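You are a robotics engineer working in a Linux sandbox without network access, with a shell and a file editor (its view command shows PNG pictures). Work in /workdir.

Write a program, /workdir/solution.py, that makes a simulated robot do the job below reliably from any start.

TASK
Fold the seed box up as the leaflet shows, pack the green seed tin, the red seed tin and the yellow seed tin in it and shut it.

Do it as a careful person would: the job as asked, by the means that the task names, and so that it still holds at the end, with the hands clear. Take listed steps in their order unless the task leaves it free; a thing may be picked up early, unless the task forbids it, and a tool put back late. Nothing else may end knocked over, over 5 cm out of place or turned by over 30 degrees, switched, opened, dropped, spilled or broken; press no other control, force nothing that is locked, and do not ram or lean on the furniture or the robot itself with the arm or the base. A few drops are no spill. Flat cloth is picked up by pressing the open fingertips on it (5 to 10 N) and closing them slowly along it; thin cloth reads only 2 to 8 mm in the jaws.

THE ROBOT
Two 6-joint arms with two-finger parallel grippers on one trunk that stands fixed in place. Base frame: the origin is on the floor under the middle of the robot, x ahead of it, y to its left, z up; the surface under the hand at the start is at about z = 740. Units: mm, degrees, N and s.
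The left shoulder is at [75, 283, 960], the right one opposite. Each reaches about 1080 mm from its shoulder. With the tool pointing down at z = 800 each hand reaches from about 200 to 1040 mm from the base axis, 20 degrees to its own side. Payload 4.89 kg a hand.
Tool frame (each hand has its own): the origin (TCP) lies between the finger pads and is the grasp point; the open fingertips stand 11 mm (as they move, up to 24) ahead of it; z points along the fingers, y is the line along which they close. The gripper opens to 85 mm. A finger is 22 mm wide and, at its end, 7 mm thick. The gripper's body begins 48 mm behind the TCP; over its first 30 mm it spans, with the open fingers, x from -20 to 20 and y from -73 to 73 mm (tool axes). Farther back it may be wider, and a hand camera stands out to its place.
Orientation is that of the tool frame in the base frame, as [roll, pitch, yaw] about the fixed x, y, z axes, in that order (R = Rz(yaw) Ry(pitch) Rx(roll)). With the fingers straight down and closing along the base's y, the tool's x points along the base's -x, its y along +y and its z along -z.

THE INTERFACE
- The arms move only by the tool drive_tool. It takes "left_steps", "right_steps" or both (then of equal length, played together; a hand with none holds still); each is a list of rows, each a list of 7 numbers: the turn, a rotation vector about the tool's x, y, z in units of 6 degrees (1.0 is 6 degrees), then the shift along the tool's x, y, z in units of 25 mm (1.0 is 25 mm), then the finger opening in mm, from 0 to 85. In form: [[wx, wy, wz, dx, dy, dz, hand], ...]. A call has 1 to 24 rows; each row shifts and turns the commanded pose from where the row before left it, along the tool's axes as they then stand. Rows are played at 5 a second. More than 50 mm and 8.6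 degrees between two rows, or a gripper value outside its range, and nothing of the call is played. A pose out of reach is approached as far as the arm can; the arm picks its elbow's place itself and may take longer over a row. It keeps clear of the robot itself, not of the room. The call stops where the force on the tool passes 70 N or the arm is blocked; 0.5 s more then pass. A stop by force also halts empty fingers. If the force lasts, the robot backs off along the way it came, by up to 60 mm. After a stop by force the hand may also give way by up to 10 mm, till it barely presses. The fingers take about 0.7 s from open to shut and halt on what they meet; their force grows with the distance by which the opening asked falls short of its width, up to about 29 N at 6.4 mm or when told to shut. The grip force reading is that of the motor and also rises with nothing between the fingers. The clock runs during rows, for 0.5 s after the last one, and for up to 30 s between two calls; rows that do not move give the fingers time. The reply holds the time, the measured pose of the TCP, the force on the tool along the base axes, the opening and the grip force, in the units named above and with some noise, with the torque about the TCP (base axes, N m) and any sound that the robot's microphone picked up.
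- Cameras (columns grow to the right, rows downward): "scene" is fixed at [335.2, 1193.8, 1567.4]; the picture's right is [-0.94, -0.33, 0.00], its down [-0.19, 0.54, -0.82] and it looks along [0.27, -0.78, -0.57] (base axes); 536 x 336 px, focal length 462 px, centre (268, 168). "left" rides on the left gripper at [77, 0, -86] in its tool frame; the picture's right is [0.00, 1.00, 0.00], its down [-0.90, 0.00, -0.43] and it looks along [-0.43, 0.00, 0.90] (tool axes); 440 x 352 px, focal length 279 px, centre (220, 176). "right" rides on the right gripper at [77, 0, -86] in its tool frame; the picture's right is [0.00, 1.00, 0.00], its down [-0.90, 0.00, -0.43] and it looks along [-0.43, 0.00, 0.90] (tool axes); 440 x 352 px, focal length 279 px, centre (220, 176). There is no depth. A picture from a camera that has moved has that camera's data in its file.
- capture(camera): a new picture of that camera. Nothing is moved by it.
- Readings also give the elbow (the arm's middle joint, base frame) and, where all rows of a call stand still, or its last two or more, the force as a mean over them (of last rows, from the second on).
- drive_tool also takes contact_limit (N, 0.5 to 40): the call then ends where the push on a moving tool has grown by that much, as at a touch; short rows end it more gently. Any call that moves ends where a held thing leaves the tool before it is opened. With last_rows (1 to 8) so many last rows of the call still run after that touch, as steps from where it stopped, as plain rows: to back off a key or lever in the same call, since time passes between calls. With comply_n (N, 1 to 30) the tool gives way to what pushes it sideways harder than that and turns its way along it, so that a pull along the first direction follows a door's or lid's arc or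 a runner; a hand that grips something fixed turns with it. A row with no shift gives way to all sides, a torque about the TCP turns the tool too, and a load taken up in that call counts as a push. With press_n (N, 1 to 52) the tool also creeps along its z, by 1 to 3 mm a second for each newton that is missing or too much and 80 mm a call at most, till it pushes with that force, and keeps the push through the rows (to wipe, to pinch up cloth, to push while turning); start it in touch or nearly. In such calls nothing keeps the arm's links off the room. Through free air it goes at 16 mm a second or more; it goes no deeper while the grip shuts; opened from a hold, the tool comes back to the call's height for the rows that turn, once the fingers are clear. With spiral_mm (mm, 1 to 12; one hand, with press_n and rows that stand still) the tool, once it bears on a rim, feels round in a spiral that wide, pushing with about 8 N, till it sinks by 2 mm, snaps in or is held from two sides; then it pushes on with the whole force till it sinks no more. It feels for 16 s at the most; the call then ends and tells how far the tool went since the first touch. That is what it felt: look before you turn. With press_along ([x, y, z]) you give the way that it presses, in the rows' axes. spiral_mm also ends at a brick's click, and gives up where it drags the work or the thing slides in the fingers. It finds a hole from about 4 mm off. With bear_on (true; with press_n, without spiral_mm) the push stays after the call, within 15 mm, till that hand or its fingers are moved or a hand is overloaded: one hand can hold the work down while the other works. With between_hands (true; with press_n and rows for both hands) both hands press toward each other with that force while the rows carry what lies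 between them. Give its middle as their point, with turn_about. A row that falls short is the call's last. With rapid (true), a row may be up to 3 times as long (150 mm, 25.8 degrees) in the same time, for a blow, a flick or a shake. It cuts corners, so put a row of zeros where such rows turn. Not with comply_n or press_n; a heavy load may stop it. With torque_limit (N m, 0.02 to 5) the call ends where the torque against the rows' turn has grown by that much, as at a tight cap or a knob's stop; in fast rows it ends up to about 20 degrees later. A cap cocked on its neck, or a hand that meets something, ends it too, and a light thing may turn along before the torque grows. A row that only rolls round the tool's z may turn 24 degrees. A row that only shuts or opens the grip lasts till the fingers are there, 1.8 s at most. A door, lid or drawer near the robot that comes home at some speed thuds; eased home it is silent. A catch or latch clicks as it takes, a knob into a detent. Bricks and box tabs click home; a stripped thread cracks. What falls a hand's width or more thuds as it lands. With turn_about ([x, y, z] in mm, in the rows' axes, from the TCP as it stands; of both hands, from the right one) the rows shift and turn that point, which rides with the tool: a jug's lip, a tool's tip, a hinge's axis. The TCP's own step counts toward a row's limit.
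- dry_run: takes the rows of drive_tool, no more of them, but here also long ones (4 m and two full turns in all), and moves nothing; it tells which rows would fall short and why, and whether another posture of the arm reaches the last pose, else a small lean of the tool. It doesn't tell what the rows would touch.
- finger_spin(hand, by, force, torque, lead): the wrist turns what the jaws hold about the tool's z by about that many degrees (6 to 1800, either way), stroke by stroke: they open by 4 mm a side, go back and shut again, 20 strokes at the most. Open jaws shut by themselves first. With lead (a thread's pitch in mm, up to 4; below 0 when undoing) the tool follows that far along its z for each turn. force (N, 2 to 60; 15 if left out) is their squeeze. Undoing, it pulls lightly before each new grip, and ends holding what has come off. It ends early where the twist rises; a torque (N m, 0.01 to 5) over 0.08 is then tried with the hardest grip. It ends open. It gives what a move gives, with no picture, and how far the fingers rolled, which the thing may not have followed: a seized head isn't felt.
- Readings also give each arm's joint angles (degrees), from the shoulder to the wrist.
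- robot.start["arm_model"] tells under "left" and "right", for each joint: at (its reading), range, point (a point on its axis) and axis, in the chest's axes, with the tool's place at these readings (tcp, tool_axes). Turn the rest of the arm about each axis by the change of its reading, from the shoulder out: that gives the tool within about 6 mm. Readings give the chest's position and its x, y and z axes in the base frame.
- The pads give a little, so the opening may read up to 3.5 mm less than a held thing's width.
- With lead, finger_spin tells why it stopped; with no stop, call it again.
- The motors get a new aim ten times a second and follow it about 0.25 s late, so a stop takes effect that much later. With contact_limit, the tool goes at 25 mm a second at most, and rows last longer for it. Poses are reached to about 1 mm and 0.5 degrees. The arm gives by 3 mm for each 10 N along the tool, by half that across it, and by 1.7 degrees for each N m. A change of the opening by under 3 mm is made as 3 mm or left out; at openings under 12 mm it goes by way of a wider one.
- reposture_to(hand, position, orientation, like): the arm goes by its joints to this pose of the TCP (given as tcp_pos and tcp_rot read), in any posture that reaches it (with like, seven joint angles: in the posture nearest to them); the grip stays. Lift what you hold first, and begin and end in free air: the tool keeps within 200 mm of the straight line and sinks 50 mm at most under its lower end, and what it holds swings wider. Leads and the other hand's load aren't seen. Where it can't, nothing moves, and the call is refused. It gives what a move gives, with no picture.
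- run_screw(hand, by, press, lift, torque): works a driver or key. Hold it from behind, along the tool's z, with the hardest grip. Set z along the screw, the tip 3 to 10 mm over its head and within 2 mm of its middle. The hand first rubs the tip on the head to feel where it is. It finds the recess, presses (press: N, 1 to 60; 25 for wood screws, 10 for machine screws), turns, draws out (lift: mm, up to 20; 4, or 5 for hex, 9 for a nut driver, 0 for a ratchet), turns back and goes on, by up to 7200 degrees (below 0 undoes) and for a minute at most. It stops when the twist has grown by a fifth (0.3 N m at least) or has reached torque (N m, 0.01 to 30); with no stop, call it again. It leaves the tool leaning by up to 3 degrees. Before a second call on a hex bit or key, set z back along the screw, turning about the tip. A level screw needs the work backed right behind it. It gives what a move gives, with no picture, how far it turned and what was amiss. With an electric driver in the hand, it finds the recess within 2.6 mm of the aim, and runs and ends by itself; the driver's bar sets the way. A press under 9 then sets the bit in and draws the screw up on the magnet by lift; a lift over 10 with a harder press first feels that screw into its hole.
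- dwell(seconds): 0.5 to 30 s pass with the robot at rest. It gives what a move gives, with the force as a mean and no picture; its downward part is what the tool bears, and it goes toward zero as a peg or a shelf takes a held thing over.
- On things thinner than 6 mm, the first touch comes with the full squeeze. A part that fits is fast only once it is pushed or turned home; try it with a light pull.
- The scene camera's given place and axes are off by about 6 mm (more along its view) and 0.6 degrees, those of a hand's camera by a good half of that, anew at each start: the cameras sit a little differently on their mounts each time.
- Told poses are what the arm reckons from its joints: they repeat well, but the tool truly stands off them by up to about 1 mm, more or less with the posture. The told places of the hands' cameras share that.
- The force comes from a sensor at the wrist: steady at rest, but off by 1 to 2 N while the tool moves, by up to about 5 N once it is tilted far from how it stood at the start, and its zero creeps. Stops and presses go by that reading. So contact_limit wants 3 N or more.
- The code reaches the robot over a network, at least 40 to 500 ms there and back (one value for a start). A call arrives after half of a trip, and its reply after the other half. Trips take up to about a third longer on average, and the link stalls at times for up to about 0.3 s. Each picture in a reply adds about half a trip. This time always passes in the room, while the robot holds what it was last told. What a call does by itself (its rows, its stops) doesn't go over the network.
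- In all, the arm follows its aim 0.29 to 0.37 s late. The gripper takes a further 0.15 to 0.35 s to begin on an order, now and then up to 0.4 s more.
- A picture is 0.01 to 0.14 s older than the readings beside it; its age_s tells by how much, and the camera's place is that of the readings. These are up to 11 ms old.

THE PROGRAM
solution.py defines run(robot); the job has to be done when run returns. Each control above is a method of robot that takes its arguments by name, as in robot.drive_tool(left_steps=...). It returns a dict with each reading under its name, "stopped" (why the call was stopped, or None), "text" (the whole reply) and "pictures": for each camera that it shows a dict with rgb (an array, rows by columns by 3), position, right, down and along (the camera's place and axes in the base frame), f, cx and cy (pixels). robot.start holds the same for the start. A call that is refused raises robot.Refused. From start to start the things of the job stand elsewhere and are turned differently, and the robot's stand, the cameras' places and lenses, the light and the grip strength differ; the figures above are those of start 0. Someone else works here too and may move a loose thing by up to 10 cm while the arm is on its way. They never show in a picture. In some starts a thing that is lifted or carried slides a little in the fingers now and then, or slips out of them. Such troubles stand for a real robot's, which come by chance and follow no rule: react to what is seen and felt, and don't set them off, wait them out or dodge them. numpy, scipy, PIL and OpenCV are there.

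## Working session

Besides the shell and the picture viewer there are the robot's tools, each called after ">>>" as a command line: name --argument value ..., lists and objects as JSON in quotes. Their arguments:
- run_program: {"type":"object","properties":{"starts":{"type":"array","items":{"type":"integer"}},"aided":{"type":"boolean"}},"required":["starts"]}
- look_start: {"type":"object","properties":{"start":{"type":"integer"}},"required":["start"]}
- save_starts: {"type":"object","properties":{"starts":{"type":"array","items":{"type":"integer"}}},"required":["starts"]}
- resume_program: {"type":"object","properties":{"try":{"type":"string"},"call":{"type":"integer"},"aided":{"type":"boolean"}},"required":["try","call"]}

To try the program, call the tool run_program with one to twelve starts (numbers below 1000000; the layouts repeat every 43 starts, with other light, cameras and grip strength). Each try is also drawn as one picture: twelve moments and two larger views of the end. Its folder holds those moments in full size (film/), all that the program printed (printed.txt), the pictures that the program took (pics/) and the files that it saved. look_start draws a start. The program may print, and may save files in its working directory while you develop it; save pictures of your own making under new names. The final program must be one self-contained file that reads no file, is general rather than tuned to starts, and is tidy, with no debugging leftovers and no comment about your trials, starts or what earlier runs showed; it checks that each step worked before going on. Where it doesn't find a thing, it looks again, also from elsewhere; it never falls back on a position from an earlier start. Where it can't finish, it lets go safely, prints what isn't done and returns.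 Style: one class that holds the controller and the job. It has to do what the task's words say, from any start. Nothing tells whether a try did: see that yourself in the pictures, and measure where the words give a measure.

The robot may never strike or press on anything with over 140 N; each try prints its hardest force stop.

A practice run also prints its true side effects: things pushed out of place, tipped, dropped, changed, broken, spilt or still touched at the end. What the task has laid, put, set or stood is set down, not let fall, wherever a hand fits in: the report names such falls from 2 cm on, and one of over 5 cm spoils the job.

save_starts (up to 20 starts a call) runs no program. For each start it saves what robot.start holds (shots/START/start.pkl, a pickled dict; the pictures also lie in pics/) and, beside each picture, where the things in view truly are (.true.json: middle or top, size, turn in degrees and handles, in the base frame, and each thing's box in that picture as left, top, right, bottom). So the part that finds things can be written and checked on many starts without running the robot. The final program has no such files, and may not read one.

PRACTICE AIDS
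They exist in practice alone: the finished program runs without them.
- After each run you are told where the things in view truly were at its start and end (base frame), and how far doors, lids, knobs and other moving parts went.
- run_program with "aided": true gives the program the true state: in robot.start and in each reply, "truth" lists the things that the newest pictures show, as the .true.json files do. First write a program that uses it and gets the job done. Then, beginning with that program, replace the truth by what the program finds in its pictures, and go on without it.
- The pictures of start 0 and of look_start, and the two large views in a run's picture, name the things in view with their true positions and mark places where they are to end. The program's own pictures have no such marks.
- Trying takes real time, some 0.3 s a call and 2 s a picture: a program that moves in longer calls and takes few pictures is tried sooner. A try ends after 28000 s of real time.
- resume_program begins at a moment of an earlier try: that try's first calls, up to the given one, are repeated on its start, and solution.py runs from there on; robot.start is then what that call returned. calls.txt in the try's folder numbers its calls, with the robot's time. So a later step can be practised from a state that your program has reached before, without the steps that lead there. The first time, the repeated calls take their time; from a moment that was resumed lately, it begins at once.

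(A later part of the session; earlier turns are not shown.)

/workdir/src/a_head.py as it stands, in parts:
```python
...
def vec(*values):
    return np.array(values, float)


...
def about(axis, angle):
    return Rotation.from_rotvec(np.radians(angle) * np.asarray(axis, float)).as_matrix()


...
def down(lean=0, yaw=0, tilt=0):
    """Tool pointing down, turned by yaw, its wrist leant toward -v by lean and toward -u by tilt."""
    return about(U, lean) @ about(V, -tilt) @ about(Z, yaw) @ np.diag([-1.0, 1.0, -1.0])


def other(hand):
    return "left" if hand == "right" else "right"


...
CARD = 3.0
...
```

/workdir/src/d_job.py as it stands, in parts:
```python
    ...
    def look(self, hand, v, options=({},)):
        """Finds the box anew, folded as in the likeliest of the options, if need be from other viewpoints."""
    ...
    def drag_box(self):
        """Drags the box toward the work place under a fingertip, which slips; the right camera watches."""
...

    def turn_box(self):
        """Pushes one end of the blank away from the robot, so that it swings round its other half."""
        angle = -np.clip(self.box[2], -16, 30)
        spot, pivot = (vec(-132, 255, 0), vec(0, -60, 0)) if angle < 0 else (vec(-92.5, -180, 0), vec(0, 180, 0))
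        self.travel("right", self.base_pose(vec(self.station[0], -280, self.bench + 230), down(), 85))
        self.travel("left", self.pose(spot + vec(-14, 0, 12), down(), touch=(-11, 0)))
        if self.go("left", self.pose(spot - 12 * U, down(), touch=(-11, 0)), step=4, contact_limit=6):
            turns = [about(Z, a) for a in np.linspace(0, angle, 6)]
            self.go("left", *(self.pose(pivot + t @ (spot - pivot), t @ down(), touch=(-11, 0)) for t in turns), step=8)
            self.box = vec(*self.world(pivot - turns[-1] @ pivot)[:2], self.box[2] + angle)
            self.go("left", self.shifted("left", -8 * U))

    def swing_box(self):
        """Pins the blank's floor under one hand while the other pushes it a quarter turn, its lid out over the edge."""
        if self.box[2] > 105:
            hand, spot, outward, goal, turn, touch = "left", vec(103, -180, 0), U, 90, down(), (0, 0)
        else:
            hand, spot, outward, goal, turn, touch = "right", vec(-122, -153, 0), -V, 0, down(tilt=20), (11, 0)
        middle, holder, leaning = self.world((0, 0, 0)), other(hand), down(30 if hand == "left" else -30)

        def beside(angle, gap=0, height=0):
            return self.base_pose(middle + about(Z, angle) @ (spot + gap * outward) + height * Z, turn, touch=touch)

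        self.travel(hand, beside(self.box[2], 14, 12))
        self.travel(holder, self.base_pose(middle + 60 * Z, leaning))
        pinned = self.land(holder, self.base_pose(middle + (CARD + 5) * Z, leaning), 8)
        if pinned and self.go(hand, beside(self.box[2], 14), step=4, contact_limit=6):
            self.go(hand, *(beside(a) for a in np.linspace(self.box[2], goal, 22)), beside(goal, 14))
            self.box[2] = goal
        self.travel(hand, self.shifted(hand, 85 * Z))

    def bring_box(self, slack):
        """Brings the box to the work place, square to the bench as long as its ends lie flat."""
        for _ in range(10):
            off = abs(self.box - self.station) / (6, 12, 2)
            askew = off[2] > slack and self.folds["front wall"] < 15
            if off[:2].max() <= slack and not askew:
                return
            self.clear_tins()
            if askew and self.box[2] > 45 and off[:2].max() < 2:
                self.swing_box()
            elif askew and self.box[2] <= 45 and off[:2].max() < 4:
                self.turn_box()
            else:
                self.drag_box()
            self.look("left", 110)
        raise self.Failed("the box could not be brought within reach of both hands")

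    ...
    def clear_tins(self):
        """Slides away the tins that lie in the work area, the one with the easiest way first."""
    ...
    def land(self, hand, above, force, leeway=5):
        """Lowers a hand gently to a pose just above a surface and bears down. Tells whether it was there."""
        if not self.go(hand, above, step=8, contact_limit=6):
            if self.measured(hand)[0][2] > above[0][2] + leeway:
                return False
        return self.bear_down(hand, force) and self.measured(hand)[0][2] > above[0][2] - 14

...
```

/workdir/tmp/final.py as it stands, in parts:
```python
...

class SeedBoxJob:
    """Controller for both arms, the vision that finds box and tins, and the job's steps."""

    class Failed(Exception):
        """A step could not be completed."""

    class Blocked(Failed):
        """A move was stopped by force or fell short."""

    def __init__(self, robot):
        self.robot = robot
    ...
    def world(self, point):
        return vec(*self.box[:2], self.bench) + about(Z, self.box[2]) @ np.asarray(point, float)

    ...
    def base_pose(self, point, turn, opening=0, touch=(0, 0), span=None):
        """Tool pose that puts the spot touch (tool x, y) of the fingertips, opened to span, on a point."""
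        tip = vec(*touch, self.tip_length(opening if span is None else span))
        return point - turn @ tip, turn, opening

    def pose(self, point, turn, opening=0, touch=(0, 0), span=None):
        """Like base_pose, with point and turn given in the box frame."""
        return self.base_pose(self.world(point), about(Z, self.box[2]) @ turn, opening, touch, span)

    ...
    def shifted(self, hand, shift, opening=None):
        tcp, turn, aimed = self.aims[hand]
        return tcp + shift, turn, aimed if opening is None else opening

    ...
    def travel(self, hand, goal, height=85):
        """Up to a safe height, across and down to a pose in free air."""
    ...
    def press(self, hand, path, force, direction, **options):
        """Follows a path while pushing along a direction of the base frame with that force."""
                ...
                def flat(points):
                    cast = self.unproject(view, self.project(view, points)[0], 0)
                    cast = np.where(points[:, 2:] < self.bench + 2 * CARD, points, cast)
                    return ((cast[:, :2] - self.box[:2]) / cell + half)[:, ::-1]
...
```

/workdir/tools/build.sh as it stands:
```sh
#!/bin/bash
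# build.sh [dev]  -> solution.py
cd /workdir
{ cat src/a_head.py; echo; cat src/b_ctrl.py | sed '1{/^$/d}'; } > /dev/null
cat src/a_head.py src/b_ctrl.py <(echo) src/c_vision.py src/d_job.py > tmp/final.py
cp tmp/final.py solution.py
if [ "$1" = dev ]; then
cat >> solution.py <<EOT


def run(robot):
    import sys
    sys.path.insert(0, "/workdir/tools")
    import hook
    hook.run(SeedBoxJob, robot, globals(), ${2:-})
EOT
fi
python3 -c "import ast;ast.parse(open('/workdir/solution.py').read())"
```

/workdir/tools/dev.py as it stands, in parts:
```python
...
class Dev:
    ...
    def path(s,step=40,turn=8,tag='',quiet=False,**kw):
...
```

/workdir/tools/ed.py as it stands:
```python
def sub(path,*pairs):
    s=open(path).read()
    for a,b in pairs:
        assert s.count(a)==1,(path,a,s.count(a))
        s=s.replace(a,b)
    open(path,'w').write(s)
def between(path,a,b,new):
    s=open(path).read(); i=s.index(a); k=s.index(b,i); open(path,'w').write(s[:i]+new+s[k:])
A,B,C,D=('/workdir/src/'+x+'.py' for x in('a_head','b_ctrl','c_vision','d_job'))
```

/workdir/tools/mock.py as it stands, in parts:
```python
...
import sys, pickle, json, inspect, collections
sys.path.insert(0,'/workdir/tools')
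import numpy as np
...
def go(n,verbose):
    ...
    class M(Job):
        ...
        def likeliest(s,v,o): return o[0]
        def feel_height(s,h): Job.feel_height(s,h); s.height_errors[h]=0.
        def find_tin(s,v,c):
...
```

View /workdir/runs/064_start39/film.png

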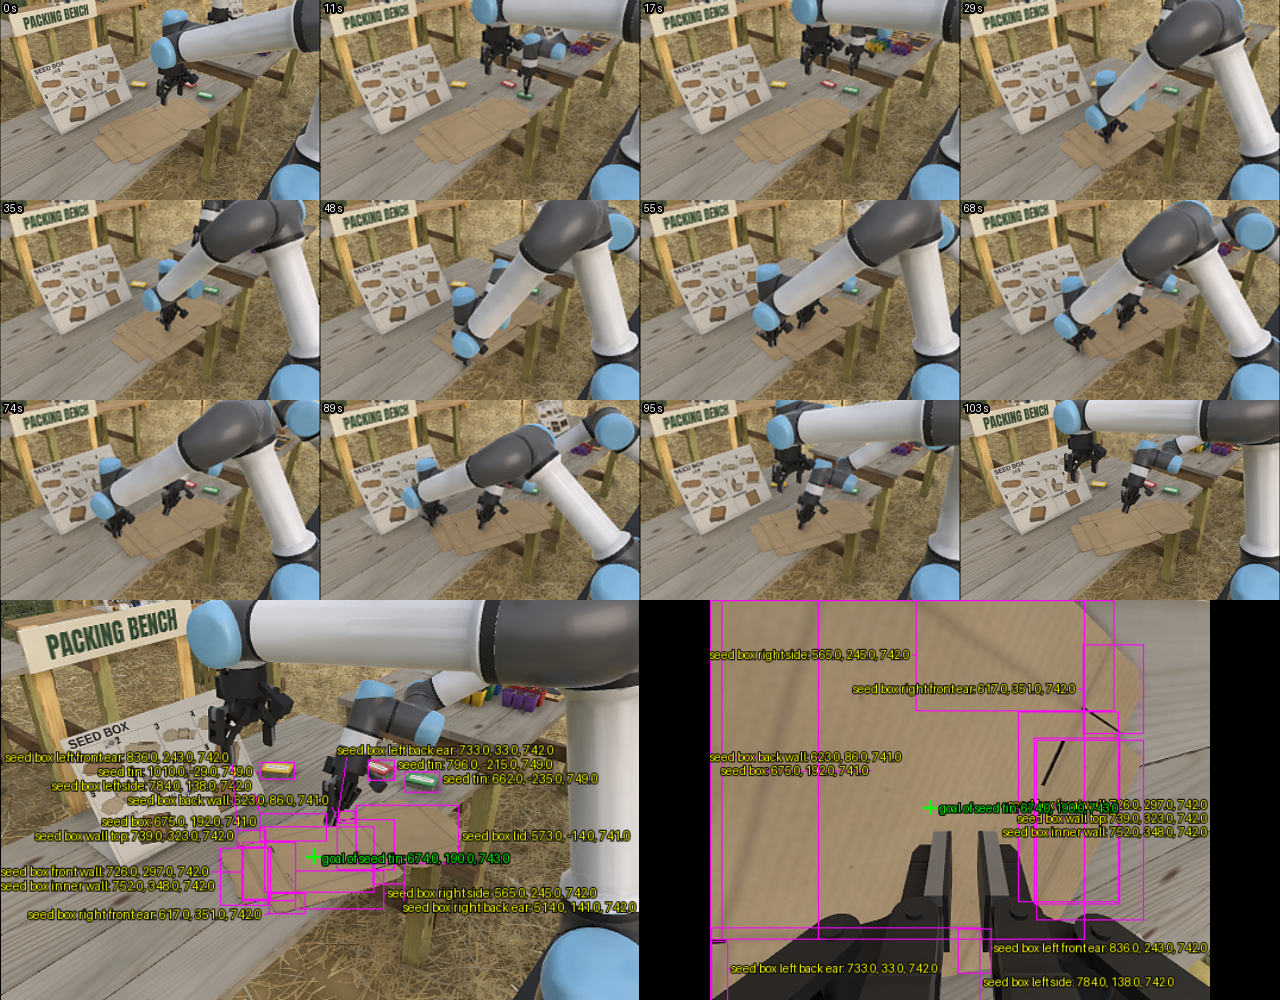

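```bash
cd /workdir; cat > tmp/e1.py <<'EOF'
import sys; sys.path.insert(0,'/workdir/tools')
from ed import *
sub(A,('''

class SeedBoxJob:''','''# Ways to swing round a blank that is turned by over an angle: the hand, the spot and way it pushes, its turn and side.
SWINGS = {165: ("left", vec(-120, -149.5, 0), V, down(yaw=90), -11),
          105: ("left", vec(94, -176, 0), -U, down(yaw=180), -11),
          45: ("right", vec(-120, -149.5, 0), V, down(-20, -90), 11)}


class SeedBoxJob:'''.replace('# Ways','\n# Ways',1)))
between(D,'    def swing_box(self):','    def bring_box','''    def swing_box(self):
        """Pins the blank's floor under one hand while the other pushes it round, its lid passing over the bench's edge."""
        limit = max(angle for angle in SWINGS if self.box[2] > angle)
        hand, spot, inward, turn, side = SWINGS[limit]
        holder, lean = other(hand), down(30 if hand == "left" else -30)
        angle = max(-30, limit - 15 - self.box[2])

        def beside(swung, gap=0, height=0):
            return self.pose(about(Z, swung) @ (spot - gap * inward + height * Z), about(Z, swung) @ turn, touch=(side, 0))

        self.travel(hand, beside(0, 14, 20))
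        self.travel(holder, self.base_pose(self.world(60 * Z), lean))
        if self.land(holder, self.base_pose(self.world((CARD + 5) * Z), lean), 8) and self.land(hand, beside(0, 14, 5), 5):
            self.press(hand, [beside(a, height=-1.5) for a in np.linspace(0, angle, 7)] + [beside(angle, 10, -1.5)], 5, -Z, step=8)
            self.box = self.box + angle * Z
        self.travel(hand, self.shifted(hand, 85 * Z))

''')
sub(D,('''        for _ in range(10):
            off = abs''','''        for _ in range(16):
            off = abs'''))
EOF
python3 tmp/e1.py; sed -n 84,100p src/a_head.py; tools/build.sh; python3 tools/mock.py 2 39 82 125 2>&1 | grep -E "^[0-9]|swing|Stopped|drag|look<bring|turn_box" | cut -c1-200
```

```text
HANDS = ("left", "right")
FLANKS = {"near": -1, "far": 1}
PANELS = blank_panels()
CARD = 3.0
CARD_WARMTH = 0.26
EDGE_BLEED = 0.5
TIN = vec(84, 54, 19)
COLOURS = ("green", "red", "yellow")
SLOTS = {"green": (0, 48, 0), "red": (38, -27, 90), "yellow": (-38, -27, 90)}
LOCKED = {"front wall": 90, "wall top": 82, "inner wall": 98, "near side": 89.5, "far side": 89.5,
          "near front ear": 90, "far front ear": 90}
FRONT_CREASE = vec(0, -91.6, CARD / 2)
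BACK_CREASE = vec(0, 91.4, CARD / 2)
SETBACK = 110
# Ways to hold the box down: the hand, its spot (u, v), lean and force, and the v that the other hand looks from.
HOLDS = {"sides": ("right", (0, -25), 30, 42, 110), "front": ("left", (0, 40), -25, 35, -130),
39 front 550 station [660. 195.   0.] calls 274 pics 48 t 703 {'survey': 1, 'set_out': 126, 'fold_sides': 66, 'fold_ears': 103, 'fold_front': 96, 'fold_back_wall': 30, 'fold_lid_flaps': 130, 'pack': 8
    drag_box<bring_box {'gap': 139, 'ml': 258, 'mr': 208, 'low': 162, 'jl': -8, 'jr': 17}
    look<bring_box {'gap': 87, 'ml': 155, 'mr': 153, 'low': 153, 'jl': -8, 'jr': 34}
    swing_box<bring_box {'gap': 64, 'ml': 128, 'mr': 71, 'low': 153, 'jl': 12, 'jr': 35}
    catch_edge<swing {'gap': 77, 'ml': 142, 'mr': 21, 'low': 153, 'jl': 117, 'jr': 43}
    swing<fold_side {'gap': 55, 'ml': 153, 'mr': 169, 'low': 153, 'jl': 3, 'jr': 30}
    swing<fold_wing {'gap': 55, 'ml': 166, 'mr': 21, 'low': 153, 'jl': 31, 'jr': 43}
    swing<fold_flap {'gap': 84, 'ml': 308, 'mr': 21, 'low': 153, 'jl': 116, 'jr': 43}
82 front 450 station [560. 260.   0.] calls 266 pics 45 t 687 {'survey': 2, 'set_out': 109, 'fold_sides': 66, 'fold_ears': 103, 'fold_front': 96, 'fold_back_wall': 30, 'fold_lid_flaps': 130, 'pack': 8
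    drag_box<bring_box {'gap': 101, 'ml': 270, 'mr': 254, 'low': 162, 'jl': -4, 'jr': 26}
    look<bring_box {'gap': 87, 'ml': 258, 'mr': 181, 'low': 153, 'jl': 14, 'jr': 44}
    swing_box<bring_box {'gap': 64, 'ml': 231, 'mr': 108, 'low': 153, 'jl': 22, 'jr': 45}
    catch_edge<swing {'gap': 77, 'ml': 236, 'mr': 32, 'low': 148, 'jl': 127, 'jr': 50}
    swing<fold_side {'gap': 55, 'ml': 259, 'mr': 200, 'low': 153, 'jl': 15, 'jr': 39}
    swing<fold_wing {'gap': 55, 'ml': 251, 'mr': 32, 'low': 148, 'jl': 47, 'jr': 50}
    swing<fold_flap {'gap': 84, 'ml': 383, 'mr': 32, 'low': 148, 'jl': 127, 'jr': 50}
125 front 650 station [760.  85.   0.] calls 287 pics 53 t 737 {'survey': 1, 'set_out': 161, 'fold_sides': 65, 'fold_ears': 103, 'fold_front': 96, 'fold_back_wall': 30, 'fold_lid_flaps': 130, 'pack': 
    drag_box<bring_box {'gap': 93, 'ml': 156, 'mr': 142, 'low': 162, 'jl': -19, 'jr': 13}
    look<bring_box {'gap': 85, 'ml': 40, 'mr': 124, 'low': 153, 'jl': -19, 'jr': 22}
    swing_box<bring_box {'gap': 65, 'ml': 13, 'mr': 33, 'low': 153, 'jl': -6, 'jr': 22}
    catch_edge<swing {'gap': 77, 'ml': 23, 'mr': 26, 'low': 153, 'jl': 104, 'jr': 33}
    swing<fold_side {'gap': 54, 'ml': 33, 'mr': 144, 'low': 153, 'jl': -9, 'jr': 19}
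    swing<fold_wing {'gap': 54, 'ml': 73, 'mr': 26, 'low': 153, 'jl': 14, 'jr': 33}
    swing<fold_flap {'gap': 84, 'ml': 224, 'mr': 26, 'low': 153, 'jl': 104, 'jr': 33}Traceback (most recent call last):
  File "/workdir/tmp/e1.py", line 3, in <module>
    sub(A,('''
    ~~~^^^^^^^
    
    
    ...<5 lines>...
    
    
    class SeedBoxJob:'''.replace('# Ways','\n# Ways',1)))
    ^^^^^^^^^^^^^^^^^^^^^^^^^^^^^^^^^^^^^^^^^^^^^^^^^^^^^
  File "/workdir/tools/ed.py", line 4, in sub
    assert s.count(a)==1,(path,a,s.count(a))
           ^^^^^^^^^^^^^
AssertionError: ('/workdir/src/a_head.py', '\n\nclass SeedBoxJob:', 0)
```

```bash
cd /workdir; python3 - <<'EOF'
s=open('/workdir/tmp/e1.py').read()
i=s.index("sub(A,"); k=s.index("between(D")
s=s[:i]+'''sub(A,('("right", (30, 30), 33, 30, 260)}\\n','("right", (30, 30), 33, 30, 260)}\\n'+"""# Ways to swing round a blank that is turned by over an angle: the hand, where and which way it pushes, its turn and side.
SWINGS = {165: ("left", vec(-120, -149.5, 0), V, down(yaw=90), -11),
          105: ("left", vec(94, -176, 0), -U, down(yaw=180), -11),
          45: ("right", vec(-120, -149.5, 0), V, down(-20, -90), 11)}
"""))
'''+s[k:]
open('/workdir/tmp/e1.py','w').write(s)
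EOF
python3 tmp/e1.py; tail -8 src/a_head.py; tools/build.sh; python3 tools/mock.py 2 39 82 125 2>&1 | grep -E "^[0-9]|swing_box|Stopped|drag|look<bring|turn_box" | cut -c1-200
```

```text
SETBACK = 110
# Ways to hold the box down: the hand, its spot (u, v), lean and force, and the v that the other hand looks from.
HOLDS = {"sides": ("right", (0, -25), 30, 42, 110), "front": ("left", (0, 40), -25, 35, -130),
         "lid": ("right", (0, 185), 30, 42, 320), "back": ("right", (30, 30), 33, 30, 260)}
# Ways to swing round a blank that is turned by over an angle: the hand, where and which way it pushes, its turn and side.
SWINGS = {165: ("left", vec(-120, -149.5, 0), V, down(yaw=90), -11),
          105: ("left", vec(94, -176, 0), -U, down(yaw=180), -11),
          45: ("right", vec(-120, -149.5, 0), V, down(-20, -90), 11)}
39 front 550 station [660. 195.   0.] calls 326 pics 56 t 827 {'survey': 1, 'set_out': 249, 'fold_sides': 66, 'fold_ears': 103, 'fold_front': 96, 'fold_back_wall': 30, 'fold_lid_flaps': 130, 'pack': 8
    drag_box<bring_box {'gap': 139, 'ml': 258, 'mr': 208, 'low': 162, 'jl': -8, 'jr': 17}
    look<bring_box {'gap': 80, 'ml': 115, 'mr': 147, 'low': 153, 'jl': 119, 'jr': 91}
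    swing_box<bring_box {'gap': 64, 'ml': 112, 'mr': 72, 'low': 153, 'jl': 119, 'jr': 92}
    turn_box<bring_box {'gap': 171, 'ml': 293, 'mr': 216, 'low': 162, 'jl': 21, 'jr': 80}
82 front 450 station [560. 260.   0.] calls 329 pics 54 t 839 {'survey': 2, 'set_out': 262, 'fold_sides': 66, 'fold_ears': 103, 'fold_front': 96, 'fold_back_wall': 30, 'fold_lid_flaps': 130, 'pack': 8
    drag_box<bring_box {'gap': 101, 'ml': 270, 'mr': 253, 'low': 162, 'jl': 10, 'jr': 26}
    look<bring_box {'gap': 80, 'ml': 220, 'mr': 179, 'low': 153, 'jl': 125, 'jr': 101}
    swing_box<bring_box {'gap': 64, 'ml': 217, 'mr': 109, 'low': 153, 'jl': 125, 'jr': 102}
    turn_box<bring_box {'gap': 167, 'ml': 385, 'mr': 241, 'low': 162, 'jl': 34, 'jr': 91}
125 front 650 station [760.  85.   0.] calls 347 pics 63 t 876 {'survey': 1, 'set_out': 299, 'fold_sides': 66, 'fold_ears': 103, 'fold_front': 96, 'fold_back_wall': 30, 'fold_lid_flaps': 130, 'pack': 
    drag_box<bring_box {'gap': 93, 'ml': 142, 'mr': 159, 'low': 162, 'jl': -19, 'jr': -8}
    look<bring_box {'gap': 83, 'ml': 36, 'mr': 77, 'low': 153, 'jl': 101, 'jr': 63}
    swing_box<bring_box {'gap': 65, 'ml': 33, 'mr': -1, 'low': 153, 'jl': 101, 'jr': 64}
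    turn_box<bring_box {'gap': 176, 'ml': 177, 'mr': 159, 'low': 162, 'jl': -59, 'jr': 54}
```

```bash
cd /workdir; sed -i 's/V, down(-20, -90), 11)}/V, down(-27, -90), 11)}/' src/a_head.py; tools/build.sh; python3 tools/mock.py 2 39 82 125 2>&1 | grep -E "swing_box|Stopped" | cut -c1-200; tools/build.sh dev 'stop="set_out"'
```

```text
    swing_box<bring_box {'gap': 64, 'ml': 112, 'mr': 95, 'low': 152, 'jl': 119, 'jr': 95}
    swing_box<bring_box {'gap': 64, 'ml': 217, 'mr': 130, 'low': 153, 'jl': 125, 'jr': 105}
    swing_box<bring_box {'gap': 65, 'ml': 33, 'mr': 25, 'low': 147, 'jl': 101, 'jr': 65}
```

>>> run_program --starts '[39,82]' --aided true

```text
start 39: the program ran to its end; ended at 356 s after 220 calls; force stops 0; side effects: none; picture: runs/065_start39/film.png
truly, at the start (base frame, mm): seed box middle [706.0, 259.0, 741.0], turned 169.0 degrees; seed tin middle [656.0, -170.0, 749.0], turned -167.0 degrees; seed box inside top [706.0, 257.0, 743.0], turned 169.0 degrees; seed tin middle [796.0, -215.0, 749.0], turned 179.0 degrees; seed tin middle [1010.0, -29.0, 749.0], turned 27.0 degrees; seed box right side middle [586.0, 281.0, 741.0], turned to 0.0 degrees (shut 90.0, open 0.0); seed box right back ear middle [565.0, 166.0, 741.0], turned to 0.0 degrees (shut 90.0, open 0.0); seed box right front ear middle [608.0, 397.0, 741.0], turned to -0.0 degrees (shut 90.0, open 0.0); seed box back wall middle [684.0, 143.0, 741.0], turned to -0.0 degrees (shut 90.0, open 0.0); seed box front wall middle [728.0, 374.0, 741.0], turned to -0.0 degrees (shut 90.0, open 0.0); seed box right lid wing middle [553.0, 51.0, 741.0], turned to 0.0 degrees (shut 90.0, open 0.0); seed box lid flap middle [644.0, -72.0, 741.0], turned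 to 0.0 degrees (shut 90.0, open 0.0); seed box wall top middle [733.0, 402.0, 741.0], turned to -0.0 degrees (shut 90.0, open 0.0); seed box inner wall middle [738.0, 430.0, 741.0], turned to -0.0 degrees (shut 90.0, open 0.0); seed box lid middle [664.0, 33.0, 741.0], turned to 0.0 degrees (shut 90.0, open 0.0); seed box left side middle [826.0, 236.0, 741.0], turned to 0.0 degrees (shut 90.0, open 0.0)
truly, at the end (base frame, mm): seed box middle [641.0, 198.0, 742.0], turned 64.0 degrees; seed tin middle [661.0, -236.0, 749.0], turned -167.0 degrees; seed box inside top [639.0, 199.0, 743.0], turned 64.0 degrees; seed tin middle [796.0, -215.0, 749.0], turned 179.0 degrees; seed tin middle [1010.0, -29.0, 749.0], turned 27.0 degrees; seed box right back ear middle [590.0, 359.0, 742.0], turned to 0.4 degrees (shut 90.0, open 0.0); seed box back wall middle [536.0, 250.0, 742.0], turned to 0.1 degrees (shut 90.0, open 0.0); seed box right side middle [695.0, 307.0, 742.0], turned to 0.3 degrees (shut 90.0, open 0.0); seed box right lid wing middle [482.0, 401.0, 738.0], turned to -0.0 degrees (shut 90.0, open 0.0); seed box lid middle [435.0, 300.0, 738.0], turned to -2.3 degrees (shut 90.0, open 0.0); seed box left back ear middle [482.0, 140.0, 742.0], turned to 0.2 degrees (shut 90.0, open 0.0); seed box right front ear middle [800.0, 255.0, 742.0], turned to 0.1 degrees (shut 90.0, open 0.0); seed box left front ear middle [692.0, 36.0, 742.0], turned to 0.0 degrees (shut 90.0, open 0.0); seed box front wall middle [746.0, 146.0, 742.0], turned to 0.0 degrees (shut 90.0, open 0.0); seed box left side middle [587.0, 88.0, 741.0], turned to 0.0 degrees (shut 90.0, open 0.0); seed box left lid wing middle [383.0, 201.0, 738.0], turned to 0.2 degrees (shut 90.0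, open 0.0)
truly, parts that move: seed box right side turns from 90 (shut) to 0 (open) degrees: 0 at the start, 0 to 0.3 on the way, 0.3 at the end; seed box right back ear turns from 90 (shut) to 0 (open) degrees: 0 at the start, 0 to 0.5 on the way, 0.4 at the end; seed box right front ear turns from 90 (shut) to 0 (open) degrees: -0 at the start, -0 to 0.2 on the way, 0.1 at the end; seed box back wall turns from 90 (shut) to 0 (open) degrees: -0 at the start, -1 to 0.2 on the way, 0.1 at the end; seed box front wall turns from 90 (shut) to 0 (open) degrees: -0 at the start, -0 to 0.1 on the way, 0 at the end; seed box right lid wing turns from 90 (shut) to 0 (open) degrees: 0 at the start, 0 to 0 on the way, -0 at the end; seed box lid flap turns from 90 (shut) to 0 (open) degrees: 0 at the start, 0 to 0 on the way, 0 at the end; seed box wall top turns from 90 (shut) to 0 (open) degrees: -0 at the start, -0 to -0 on the way, -0 at the end
survey ok: call 3, 2s, real 4s
Stopped: the box could not be brought within reach of both hands. Not done: setting the blank out, folding the sides, folding the ears, folding the front wall, raising the back wall, folding the lid's wings and flap, packing the tins, shutting the lid.
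BW=0 FW=0 LBE=0 LFE=0 LLW=0 LS=0 L=-2 RBE=0 RFE=0 RLW=-0 RS=0

start 82: the program ran to its end; ended at 416 s after 215 calls; force stops 0; side effects: none; picture: runs/065_start82/film.png
truly, at the start (base frame, mm): seed box middle [706.0, 259.0, 741.0], turned 169.0 degrees; seed tin middle [656.0, -170.0, 749.0], turned -167.0 degrees; seed box inside top [706.0, 257.0, 743.0], turned 169.0 degrees; seed tin middle [796.0, -215.0, 749.0], turned 179.0 degrees; seed tin middle [1010.0, -29.0, 749.0], turned 27.0 degrees; seed box right side middle [586.0, 281.0, 741.0], turned to 0.0 degrees (shut 90.0, open 0.0); seed box right front ear middle [608.0, 397.0, 741.0], turned to -0.0 degrees (shut 90.0, open 0.0); seed box right back ear middle [565.0, 166.0, 741.0], turned to 0.0 degrees (shut 90.0, open 0.0); seed box front wall middle [728.0, 374.0, 741.0], turned to -0.0 degrees (shut 90.0, open 0.0); seed box lid flap middle [644.0, -72.0, 741.0], turned to 0.0 degrees (shut 90.0, open 0.0); seed box wall top middle [733.0, 402.0, 741.0], turned to -0.0 degrees (shut 90.0, open 0.0); seed box back wall middle [684.0, 143.0, 741.0], turned to -0.0 degrees (shut 90.0, open 0.0); seed box inner wall middle [738.0, 430.0, 741.0], turned to -0.0 degrees (shut 90.0, open 0.0); seed box right lid wing middle [553.0, 51.0, 741.0], turned to 0.0 degrees (shut 90.0, open 0.0); seed box left side middle [826.0, 236.0, 741.0], turned to 0.0 degrees (shut 90.0, open 0.0); seed box left lid wing middle [773.0, 9.0, 741.0], turned to 0.0 degrees (shut 90.0, open 0.0)
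truly, at the end (base frame, mm): seed box middle [643.0, 191.0, 742.0], turned 65.0 degrees; seed tin middle [660.0, -239.0, 749.0], turned -167.0 degrees; seed box inside top [642.0, 192.0, 743.0], turned 65.0 degrees; seed tin middle [796.0, -215.0, 749.0], turned 179.0 degrees; seed tin middle [1010.0, -29.0, 749.0], turned 27.0 degrees; seed box right back ear middle [590.0, 351.0, 742.0], turned to 0.3 degrees (shut 90.0, open 0.0); seed box back wall middle [537.0, 241.0, 742.0], turned to -0.2 degrees (shut 90.0, open 0.0); seed box right side middle [696.0, 301.0, 742.0], turned to 0.3 degrees (shut 90.0, open 0.0); seed box right lid wing middle [481.0, 392.0, 739.0], turned to 0.0 degrees (shut 90.0, open 0.0); seed box lid middle [436.0, 289.0, 738.0], turned to -1.8 degrees (shut 90.0, open 0.0); seed box right front ear middle [802.0, 251.0, 742.0], turned to 0.1 degrees (shut 90.0, open 0.0); seed box left back ear middle [486.0, 131.0, 742.0], turned to 0.1 degrees (shut 90.0, open 0.0); seed box front wall middle [749.0, 141.0, 742.0], turned to 0.1 degrees (shut 90.0, open 0.0); seed box left front ear middle [697.0, 30.0, 742.0], turned to 0.1 degrees (shut 90.0, open 0.0); seed box left side middle [591.0, 81.0, 742.0], turned to 0.1 degrees (shut 90.0, open 0.0); seed box wall top middle [775.0, 128.0, 742.0], turned to -0.0 degrees (shut 90.0, open 0.0)
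truly, parts that move: seed box right side turns from 90 (shut) to 0 (open) degrees: 0 at the start, 0 to 0.4 on the way, 0.3 at the end; seed box right front ear turns from 90 (shut) to 0 (open) degrees: -0 at the start, -0 to 0.1 on the way, 0.1 at the end; seed box right back ear turns from 90 (shut) to 0 (open) degrees: 0 at the start, 0 to 0.4 on the way, 0.3 at the end; seed box front wall turns from 90 (shut) to 0 (open) degrees: -0 at the start, -0 to 0.2 on the way, 0.1 at the end; seed box lid flap turns from 90 (shut) to 0 (open) degrees: 0 at the start, 0 to 0 on the way, 0 at the end; seed box wall top turns from 90 (shut) to 0 (open) degrees: -0 at the start, -0.1 to -0 on the way, -0 at the end; seed box back wall turns from 90 (shut) to 0 (open) degrees: -0 at the start, -1 to 0.2 on the way, -0.2 at the end; seed box inner wall turns from 90 (shut) to 0 (open) degrees: -0 at the start, -0 to -0 on the way, 0 at the end
survey ok: call 3, 2s, real 5s
Stopped: the box could not be brought within reach of both hands. Not done: setting the blank out, folding the sides, folding the ears, folding the front wall, raising the back wall, folding the lid's wings and flap, packing the tins, shutting the lid.
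BW=-0 FW=0 LBE=0 LFE=0 LS=0 L=-2 RBE=0 RFE=0 RLW=0 RS=0 WT=-0
```

```bash
cd /workdir; grep -E "press<swing|fit |press<drag|>>" runs/065_start39/log.txt | cut -c1-170 | tail -90
```

```text
      fit (702,261,169) m254 s1.00 err(-4.5,2.8,0.1) left[-1.04, -0.67, 1.89, 0.15, 0.29, -0.06] right[0.79, -0.62, 6.73, 0.06, -0.15, 0.12]
      fit (702,261,169) m158 s1.00 err(-3.5,2.2,0.0)
18 29 press<drag_box press=12 |l7 (70.8,-28.7,2.6) w0.0 e(3.0,0.3,6.2) F(6.5,-0.8,13.9)  BOX(668.1,260.3,172.2)
      fit (664,263,172) m145 s1.00 err(-3.7,2.3,0.1)
20 31 press<drag_box press=12 |l8 (37.3,45.2,2.8) w0.0 e(1.4,2.1,7.6) F(0.4,4.7,11.7)  BOX(661.5,214.2,173.3)
      fit (658,216,173) m131 s1.00 err(-3.6,2.1,0.1)
22 33 press<drag_box press=12 |l3 (40.8,19.5,2.7) w0.0 e(1.5,2.2,6.1) F(-0.1,5.8,14.0)  BOX(658.9,202.1,173.5)
      fit (655,204,174) m137 s0.99 err(-3.6,2.1,0.1)
      fit (655,204,174) m83 s0.99 err(-3.7,2.4,0.2)
33 55 press<swing_box press=5 |l16 (-177,-106,0.2) w0.0 e(-1.3,-2.2,1.7) F(-2.5,-4.1,6.8) |r F(-0.9,-2.3,8.0)  BOX(660.0,190.5,156.3)
      fit (656,193,156) m67 s1.00 err(-4.1,2.3,0.1)
45 81 press<swing_box press=5 |l22 (11.0,-209,0.3) w0.0 e(0.2,-0.7,1.8) |r F(-0.9,-2.0,8.3)  BOX(670.1,178.5,134.2)
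      fit (666,181,134) m75 s1.00 err(-3.7,2.2,0.2)
      fit (667,182,134) m101 s1.00 err(-3.1,3.5,0.2)
56 99 press<drag_box press=12 |l4 (56.4,-28.8,2.7) w0.0 e(2.1,-2.3,5.9) F(2.3,-4.4,10.1)  BOX(659.6,193.4,135.2)
      fit (656,197,135) m107 s1.00 err(-3.2,3.5,0.2)
58 101 press<drag_box press=12 |l2 (44.1,-26.1,2.6) w0.0 e(1.9,-2.2,5.3) F(2.6,-5.4,13.3)  BOX(656.4,196.7,135.4)
      fit (653,200,136) m113 s1.00 err(-3.3,3.5,0.2)
      fit (652,199,136) m90 s1.00 err(-3.9,2.5,0.1)
69 123 press<swing_box press=5 |l22 (10.6,-209,0.2) w0.0 e(0.2,-1.1,1.7) F(-0.6,-4.0,5.5) |r F(-0.9,-2.2,8.1)  BOX(661.3,182.7,112.9)
      fit (658,185,113) m67 s0.99 err(-3.6,2.2,0.1)
81 147 press<swing_box press=5 |l16 (36.1,-207,0.1) w0.0 e(0.6,-1.1,1.6) F(-1.2,-3.0,4.7) |r F(-0.6,-1.0,8.4)  BOX(663.0,172.7,95.9)
      fit (660,175,96.1) m66 s1.00 err(-3.4,2.1,0.2)
      fit (659,175,95.9) m85 s1.00 err(-3.8,2.6,0.0)
92 167 press<drag_box press=12 |l4 (70.5,0.7,2.8) w0.0 e(2.0,-2.5,6.7) F(0.1,-5.9,13.0)  BOX(657.8,194.8,95.0)
      fit (654,198,95.1) m93 s1.00 err(-3.6,2.7,0.0)
      fit (654,197,95.3) m91 s0.99 err(-3.5,1.9,0.2)
103 189 press<swing_box press=5 |l F(-0.9,-1.0,9.2) |r22 (-189,-84.9,4.4) w0.0 e(-1.7,-0.0,0.9) F(-2.7,1.8,5.4)  BOX(640.5,194.7,72.0)
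      fit (637,197,72.2) m87 s0.99 err(-3.8,2.4,0.2)
      fit (637,197,72.1) m90 s1.00 err(-3.5,2.8,0.1)
114 206 press<drag_box press=12 |l3 (46.9,-3.8,3.0) w0.0 e(-0.3,-0.0,6.2) F(-5.2,-2.2,10.0)  BOX(655.0,197.1,71.3)
      fit (652,200,71.5) m92 s1.00 err(-3.2,2.8,0.2)
      fit (652,199,71.6) m89 s1.00 err(-3.3,2.3,0.3)
      fit (652,199,71.6) m88 s0.99 err(-3.5,2.1,0.3)
      fit (652,199,71.6) m88 s0.99 err(-3.3,2.2,0.3)
      fit (652,200,71.6) m88 s0.99 err(-3.3,2.4,0.3)
158 283 press<swing_box press=5 |l F(-3.0,-1.3,8.6) |r22 (-188,-84.8,4.4) w0.0 e(-1.5,1.0,0.9)  BOX(637.6,196.8,62.5)
      fit (651,201,41.8) m6 s0.07 err(13.9,4.3,-20.6)
      fit (634,199,62.7) m89 s0.97 err(-3.3,2.1,0.2)
      fit (634,200,62.6) m90 s1.00 err(-3.4,2.8,0.1)
169 301 press<drag_box press=12 |l4 (45.2,-0.9,2.8) w0.0 e(-0.7,-0.9,6.5) F(-6.3,-0.4,12.0) 
      fit (635,200,62.8) m87 s1.00 err(-3.4,3.0,0.0)
171 302 press<drag_box press=12 |l3 (56.4,-21.8,2.7) w0.0 e(-0.4,-0.3,6.3) F(-6.3,-0.8,11.1)  BOX(638.5,197.1,62.8)
      fit (635,200,62.9) m91 s0.97 err(-3.2,2.8,0.1)
173 304 press<drag_box press=12 |l3 (66.4,-42.3,3.1) w0.0 e(-0.2,-0.6,6.3) F(-6.0,-0.8,10.6) 
      fit (635,200,62.8) m92 s0.97 err(-3.4,3.1,-0.0)
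175 305 press<drag_box press=12 |l3 (76.6,-62.4,2.9) w0.0 e(-0.6,-0.1,5.4) F(-6.3,-0.5,11.1) 
      fit (636,200,62.9) m90 s0.97 err(-3.3,3.1,-0.0)
177 307 press<drag_box press=12 |l3 (86.4,-82.3,3.0) w0.0 e(-0.6,0.0,6.0) F(-6.4,-0.6,11.6) 
      fit (636,200,63.0) m93 s0.97 err(-3.2,2.9,-0.1)
      fit (636,199,63.1) m92 s0.98 err(-2.7,1.9,0.1)
      fit (636,200,63.2) m91 s1.00 err(-3.2,2.7,0.1)
186 320 press<drag_box press=12 |l3 (44.0,0.2,2.8) w0.0 e(-0.9,-0.4,6.2) F(-5.3,-1.0,11.5)  BOX(639.6,197.5,63.2)
      fit (636,200,63.3) m86 s1.00 err(-3.3,2.9,0.2)
188 322 press<drag_box press=12 |l3 (53.4,-18.9,2.8) w0.0 e(-1.1,0.1,6.1) F(-7.4,0.4,13.7) 
      fit (636,200,63.3) m89 s0.97 err(-3.2,2.8,0.1)
190 324 press<drag_box press=12 |l3 (62.3,-38.4,2.7) w0.0 e(-0.8,-0.3,7.2) F(-5.2,-0.8,11.2) 
      fit (637,200,63.3) m91 s0.97 err(-3.2,2.8,0.1)
192 325 press<drag_box press=12 |l3 (71.3,-57.8,2.7) w0.0 e(-0.5,-0.3,5.9) F(-6.0,-0.1,9.5) 
      fit (637,201,63.3) m90 s0.97 err(-3.2,3.0,-0.1)
194 327 press<drag_box press=12 |l3 (80.0,-77.3,3.0) w0.0 e(-0.5,-0.3,5.3) F(-6.7,-0.6,11.6) 
      fit (637,201,63.3) m91 s0.97 err(-3.3,3.1,-0.2)
      fit (637,200,63.5) m91 s0.97 err(-3.2,2.3,0.1)
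      fit (637,200,63.5) m90 s1.00 err(-3.5,2.6,0.0)
204 341 press<drag_box press=12 |l3 (43.7,1.3,2.7) w0.0 e(-0.9,-0.3,6.2) F(-5.8,-0.4,10.2) 
      fit (637,200,63.6) m86 s0.99 err(-3.5,2.7,0.1)
206 342 press<drag_box press=12 |l3 (52.3,-18.2,2.8) w0.0 e(-0.8,-0.7,5.5) F(-4.1,-1.0,10.4) 
      fit (637,200,63.5) m90 s0.97 err(-3.1,2.8,0.0)
208 344 press<drag_box press=12 |l3 (60.8,-36.3,2.8) w0.0 e(-1.0,-0.6,5.5) F(-6.2,0.1,11.1)  BOX(640.7,197.7,63.5)
      fit (637,201,63.5) m91 s0.97 err(-3.4,2.8,0.0)
210 345 press<drag_box press=12 |l3 (69.4,-54.9,2.8) w0.0 e(-1.0,-0.3,5.9) F(-5.4,-1.0,10.8) 
      fit (637,201,63.5) m92 s0.97 err(-3.5,2.9,0.0)
212 347 press<drag_box press=12 |l3 (77.7,-74.3,2.9) w0.0 e(-0.4,-0.5,5.8) F(-5.9,-0.5,10.0) 
      fit (637,201,63.6) m89 s0.96 err(-3.5,3.0,-0.1)
      fit (637,200,63.8) m91 s0.97 err(-3.3,2.4,0.1)
```

```bash
cd /workdir; awk '$1>=118 && $1<=158' runs/065_start39/log.txt | cut -c1-170; grep -c . runs/065_start82/log.txt;  grep -E "press<swing|>>" runs/065_start82/log.txt | cut -c1-170
```

```text
118 210 look<bring_box CAP left 
119 213 travel<swing_box |r10 (-120,-173,24.4) w0.0 
120 215 travel<swing_box |l7 (0.4,-0.3,60.6) w0.0 
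121 218 land<swing_box conta=6 |l7 (-0.3,-0.0,8.1) w0.0 
122 220 press<bear_down press=8 |l6 (-0.1,0.6,4.0) w0.0 e(-0.4,0.1,-2.2) F(2.9,-1.2,8.1) 
123 221 land<swing_box conta=6 |l F(2.9,-1.2,8.0) |r2 (-120,-174,10.6) w0.0 
124 223 press<bear_down press=5 |l F(2.7,-1.2,8.2) |r6 (-121,-173,5.3) w0.0 e(-0.2,-0.5,-2.8) 
125 224 release<travel |l F(2.9,-1.4,8.3) |r3 (-119,-174,21.5) w0.0 
126 226 travel<swing_box |l F(2.2,-1.6,7.9) |r4 (-121,-173,89.3) w0.0 
127 227 release<travel |l3 (-0.5,-1.0,18.6) w0.0 
128 230 travel<look |l8 (91.8,73.2,226) w85.2 
129 230 look<bring_box CAP left 
130 231 travel<swing_box |r4 (-120,-173,24.3) w0.0 
131 234 travel<swing_box |l7 (0.9,-0.1,58.9) w0.0 
132 236 land<swing_box conta=6 |l7 (-0.9,0.9,8.7) w0.0 
133 238 press<bear_down press=8 |l6 (-0.8,1.7,3.9) w0.0 e(-1.6,-0.3,-2.2) F(0.2,-2.8,8.2) 
134 239 land<swing_box conta=6 |l F(0.3,-2.8,8.5) |r2 (-120,-173,10.7) w0.0 
135 241 press<bear_down press=5 |l F(0.2,-2.8,8.3) |r6 (-120,-172,5.1) w0.0 e(-0.6,0.1,-2.9) 
136 243 release<travel |l F(0.3,-2.3,8.1) |r3 (-120,-174,21.6) w0.0 
137 244 travel<swing_box |l F(0.7,-2.9,8.6) |r4 (-121,-173,89.1) w0.0 
138 245 release<travel |l3 (-0.5,-0.4,19.3) w0.0 
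139 248 travel<look |l8 (92.3,73.0,225) w85.2 
140 248 look<bring_box CAP left 
141 250 travel<swing_box |r4 (-119,-174,25.0) w0.0 
142 252 travel<swing_box |l7 (0.4,-0.2,59.7) w0.0 
143 254 land<swing_box conta=6 |l7 (0.1,-0.3,8.1) w0.0 
144 256 press<bear_down press=8 |l6 (-0.3,0.4,4.2) w0.0 e(-0.2,-0.1,-2.0) F(2.3,-2.8,6.8) 
145 258 land<swing_box conta=6 |l F(2.5,-2.5,7.0) |r2 (-120,-173,9.8) w0.0 
146 260 press<bear_down press=5 |l F(2.1,-2.6,7.0) |r6 (-122,-172,4.5) w0.0 e(-1.2,-1.0,-3.5) 
147 261 release<travel |l F(2.4,-2.7,6.7) |r3 (-120,-173,20.8) w0.0 
148 262 travel<swing_box |l F(3.6,-2.2,7.8) |r4 (-122,-173,87.9) w0.0 
149 264 release<travel |l3 (0.0,-1.2,19.3) w0.0 
150 266 travel<look |l8 (92.4,73.6,225) w85.2 
151 266 look<bring_box CAP left 
152 268 travel<swing_box |r4 (-119,-173,25.6) w0.0 
153 270 travel<swing_box |l7 (0.2,1.0,59.5) w0.0 
154 273 land<swing_box conta=6 |l7 (0.1,0.2,8.4) w0.0 
155 274 press<bear_down press=8 |l6 (0.1,0.3,4.1) w0.0 e(0.0,0.1,-2.0) F(3.8,-1.6,6.6) 
156 276 land<swing_box conta=6 |l F(3.2,-1.3,8.2) |r2 (-120,-172,9.8) w0.0 
157 278 press<bear_down press=5 |l F(3.4,-1.4,7.8) |r6 (-121,-172,4.4) w0.0 e(-0.9,0.1,-3.6) F(-1.2,0.6,3.3) 
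158 283 press<swing_box press=5 |l F(-3.0,-1.3,8.6) |r22 (-188,-84.8,4.4) w0.0 e(-1.5,1.0,0.9)  BOX(637.6,196.8,62.5)
268
33 63 press<swing_box press=5 |l16 (-179,-104,-0.5) w0.0 e(0.1,-2.3,1.0) F(-2.4,-2.8,5.7) |r F(-1.2,-0.6,8.5)  BOX(660.4,186.3,155.2)
45 91 press<swing_box press=5 |l22 (10.2,-209,-0.6) w0.0 |r F(0.5,-0.4,8.3)  BOX(674.0,174.4,131.9)
80 159 press<swing_box press=5 |l22 (9.3,-209,-0.6) w0.0 e(1.1,-2.0,0.9) F(1.0,-3.5,4.7) |r F(-0.2,-1.9,7.7)  BOX(664.0,179.8,109.8)
92 186 press<swing_box press=5 |l16 (44.7,-205,-0.7) w0.0 e(0.8,-2.0,0.8) F(-0.5,-3.4,4.8) |r F(-0.8,-1.1,7.9)  BOX(666.7,170.0,94.1)
114 232 press<swing_box press=5 |l F(0.9,-2.6,7.4) |r22 (-188,-84.0,4.2) w0.0 e(-2.6,0.4,0.8) F(-2.2,0.8,5.7)  BOX(641.9,195.3,72.4)
136 276 press<swing_box press=5 |l F(0.7,-2.8,7.0) |r22 (-188,-84.2,4.2) w0.0 e(-2.3,0.8,0.7) F(-2.0,3.0,6.9)  BOX(622.9,199.7,57.3)
164 327 press<swing_box press=5 |l F(-0.4,0.1,8.3) |r22 (-188,-83.9,4.2) w0.0 e(-2.2,1.5,0.8) F(-0.5,4.4,6.3)  BOX(613.7,199.9,54.3)
190 377 press<swing_box press=5 |l F(-2.6,-0.2,8.7) |r22 (-188,-84.9,4.2) w0.0 F(-2.2,2.3,6.6)  BOX(615.6,194.0,54.9)
```

```bash
cd /workdir; cat > tmp/e2.py <<'EOF'
import sys; sys.path.insert(0,'/workdir/tools')
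from ed import *
s=open(A).read(); open(A,'w').write(s[:s.index('# Ways to swing round')])
between(D,'    def turn_box(self):','    def feel_height','''    def turn_box(self):
        """Pushes one end of the blank from its near side, so that it swings round its other half."""
        angle, sag = -np.clip(self.box[2], -16, 30), 14 * (self.box[2] > 45)
        spot, pivot = (vec(-132, 255, -sag), vec(0, -60, 0)) if angle < 0 else (vec(-92.5, -180, 0), vec(0, 180, 0))
        self.travel("right", self.base_pose(vec(self.station[0], -280, self.bench + 230), down(), 85))
        self.travel("left", self.pose(spot + vec(-14, 0, 12 + sag), down(), touch=(-11, 0)))
        if self.go("left", self.pose(spot - 12 * U, down(), touch=(-11, 0)), step=4, contact_limit=6):
            turns = [about(Z, a) for a in np.linspace(0, angle, 6)]
            self.go("left", *(self.pose(pivot + t @ (spot - pivot), t @ down(), touch=(-11, 0)) for t in turns), step=8)
            self.box = vec(*self.world(pivot - turns[-1] @ pivot)[:2], self.box[2] + angle)
            self.go("left", self.shifted("left", about(Z, self.box[2]) @ (-8 * U)))

    def swing_box(self):
        """Pins a blank that lies the other way round and pushes its front end on, so that the lid swings off the bench."""
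        spot, inward, yaw, goal = (vec(-120, -149.5, 0), V, 90, 150) if self.box[2] > 165 else (vec(94, -176, 0), -U, 180, 90)
        angle = max(-30, goal - self.box[2])

        def beside(swung, gap=0, height=-1.5):
            return self.pose(about(Z, swung) @ (spot - gap * inward + height * Z), down(yaw=yaw + swung), touch=(-11, 0))

        self.travel("left", beside(0, 14, 20))
        self.travel("right", self.base_pose(self.world(60 * Z), down(30)))
        pinned = self.land("right", self.base_pose(self.world((CARD + 5) * Z), down(30)), 8)
        if pinned and self.land("left", beside(0, 14, 5), 8):
            self.press("left", [*map(beside, np.linspace(0, angle, 7)), beside(angle, 10)], 5, -Z, step=8)
            self.box = self.box + angle * Z
        self.travel("left", self.shifted("left", 85 * Z))

    def bring_box(self, slack):
        """Brings the box to the work place, square to the bench as long as its ends lie flat."""
        for _ in range(10 + int(abs(self.box[2]) / 12)):
            off = abs(self.box - self.station) / (6, 12, 2)
            askew = off[2] > slack and self.folds["front wall"] < 15
            if off[:2].max() <= slack and not askew:
                return
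            self.clear_tins()
            if not askew or off[:2].max() > (2 if self.box[2] > 45 else 4):
                self.drag_box()
            elif self.box[2] > 105:
                self.swing_box()
            else:
                self.turn_box()
            self.look("left", 110)
        raise self.Failed("the box could not be brought within reach of both hands")

''')
EOF
python3 tmp/e2.py; tools/build.sh; python3 tools/mock.py 2 39 82 125 2>&1 | grep -E "^[0-9]|swing_box|Stopped|drag|look<bring|turn_box" | cut -c1-200; tools/build.sh dev 'stop="set_out"'
```

```text
39 front 550 station [660. 195.   0.] calls 326 pics 61 t 832 {'survey': 1, 'set_out': 254, 'fold_sides': 66, 'fold_ears': 103, 'fold_front': 96, 'fold_back_wall': 30, 'fold_lid_flaps': 130, 'pack': 8
    drag_box<bring_box {'gap': 139, 'ml': 245, 'mr': 208, 'low': 162, 'jl': -8, 'jr': 17}
    look<bring_box {'gap': 80, 'ml': 128, 'mr': 153, 'low': 153, 'jl': 112, 'jr': 32}
    swing_box<bring_box {'gap': 117, 'ml': 111, 'mr': 148, 'low': 153, 'jl': 119, 'jr': 32}
    turn_box<bring_box {'gap': 64, 'ml': 293, 'mr': 148, 'low': 156, 'jl': -122, 'jr': 32}
82 front 450 station [560. 260.   0.] calls 329 pics 59 t 844 {'survey': 2, 'set_out': 266, 'fold_sides': 66, 'fold_ears': 103, 'fold_front': 96, 'fold_back_wall': 30, 'fold_lid_flaps': 130, 'pack': 8
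    drag_box<bring_box {'gap': 101, 'ml': 270, 'mr': 253, 'low': 162, 'jl': 14, 'jr': 26}
    look<bring_box {'gap': 80, 'ml': 233, 'mr': 181, 'low': 153, 'jl': 117, 'jr': 41}
    swing_box<bring_box {'gap': 119, 'ml': 217, 'mr': 177, 'low': 153, 'jl': 125, 'jr': 41}
    turn_box<bring_box {'gap': 64, 'ml': 385, 'mr': 177, 'low': 156, 'jl': -122, 'jr': 41}
125 front 650 station [760.  85.   0.] calls 347 pics 68 t 881 {'survey': 1, 'set_out': 304, 'fold_sides': 66, 'fold_ears': 103, 'fold_front': 96, 'fold_back_wall': 30, 'fold_lid_flaps': 130, 'pack': 
    drag_box<bring_box {'gap': 93, 'ml': 132, 'mr': 159, 'low': 162, 'jl': -19, 'jr': -8}
    look<bring_box {'gap': 85, 'ml': 48, 'mr': 124, 'low': 153, 'jl': -102, 'jr': 22}
    swing_box<bring_box {'gap': 134, 'ml': 32, 'mr': 118, 'low': 153, 'jl': 101, 'jr': 22}
    turn_box<bring_box {'gap': 65, 'ml': 178, 'mr': 118, 'low': 156, 'jl': -141, 'jr': 22}
```

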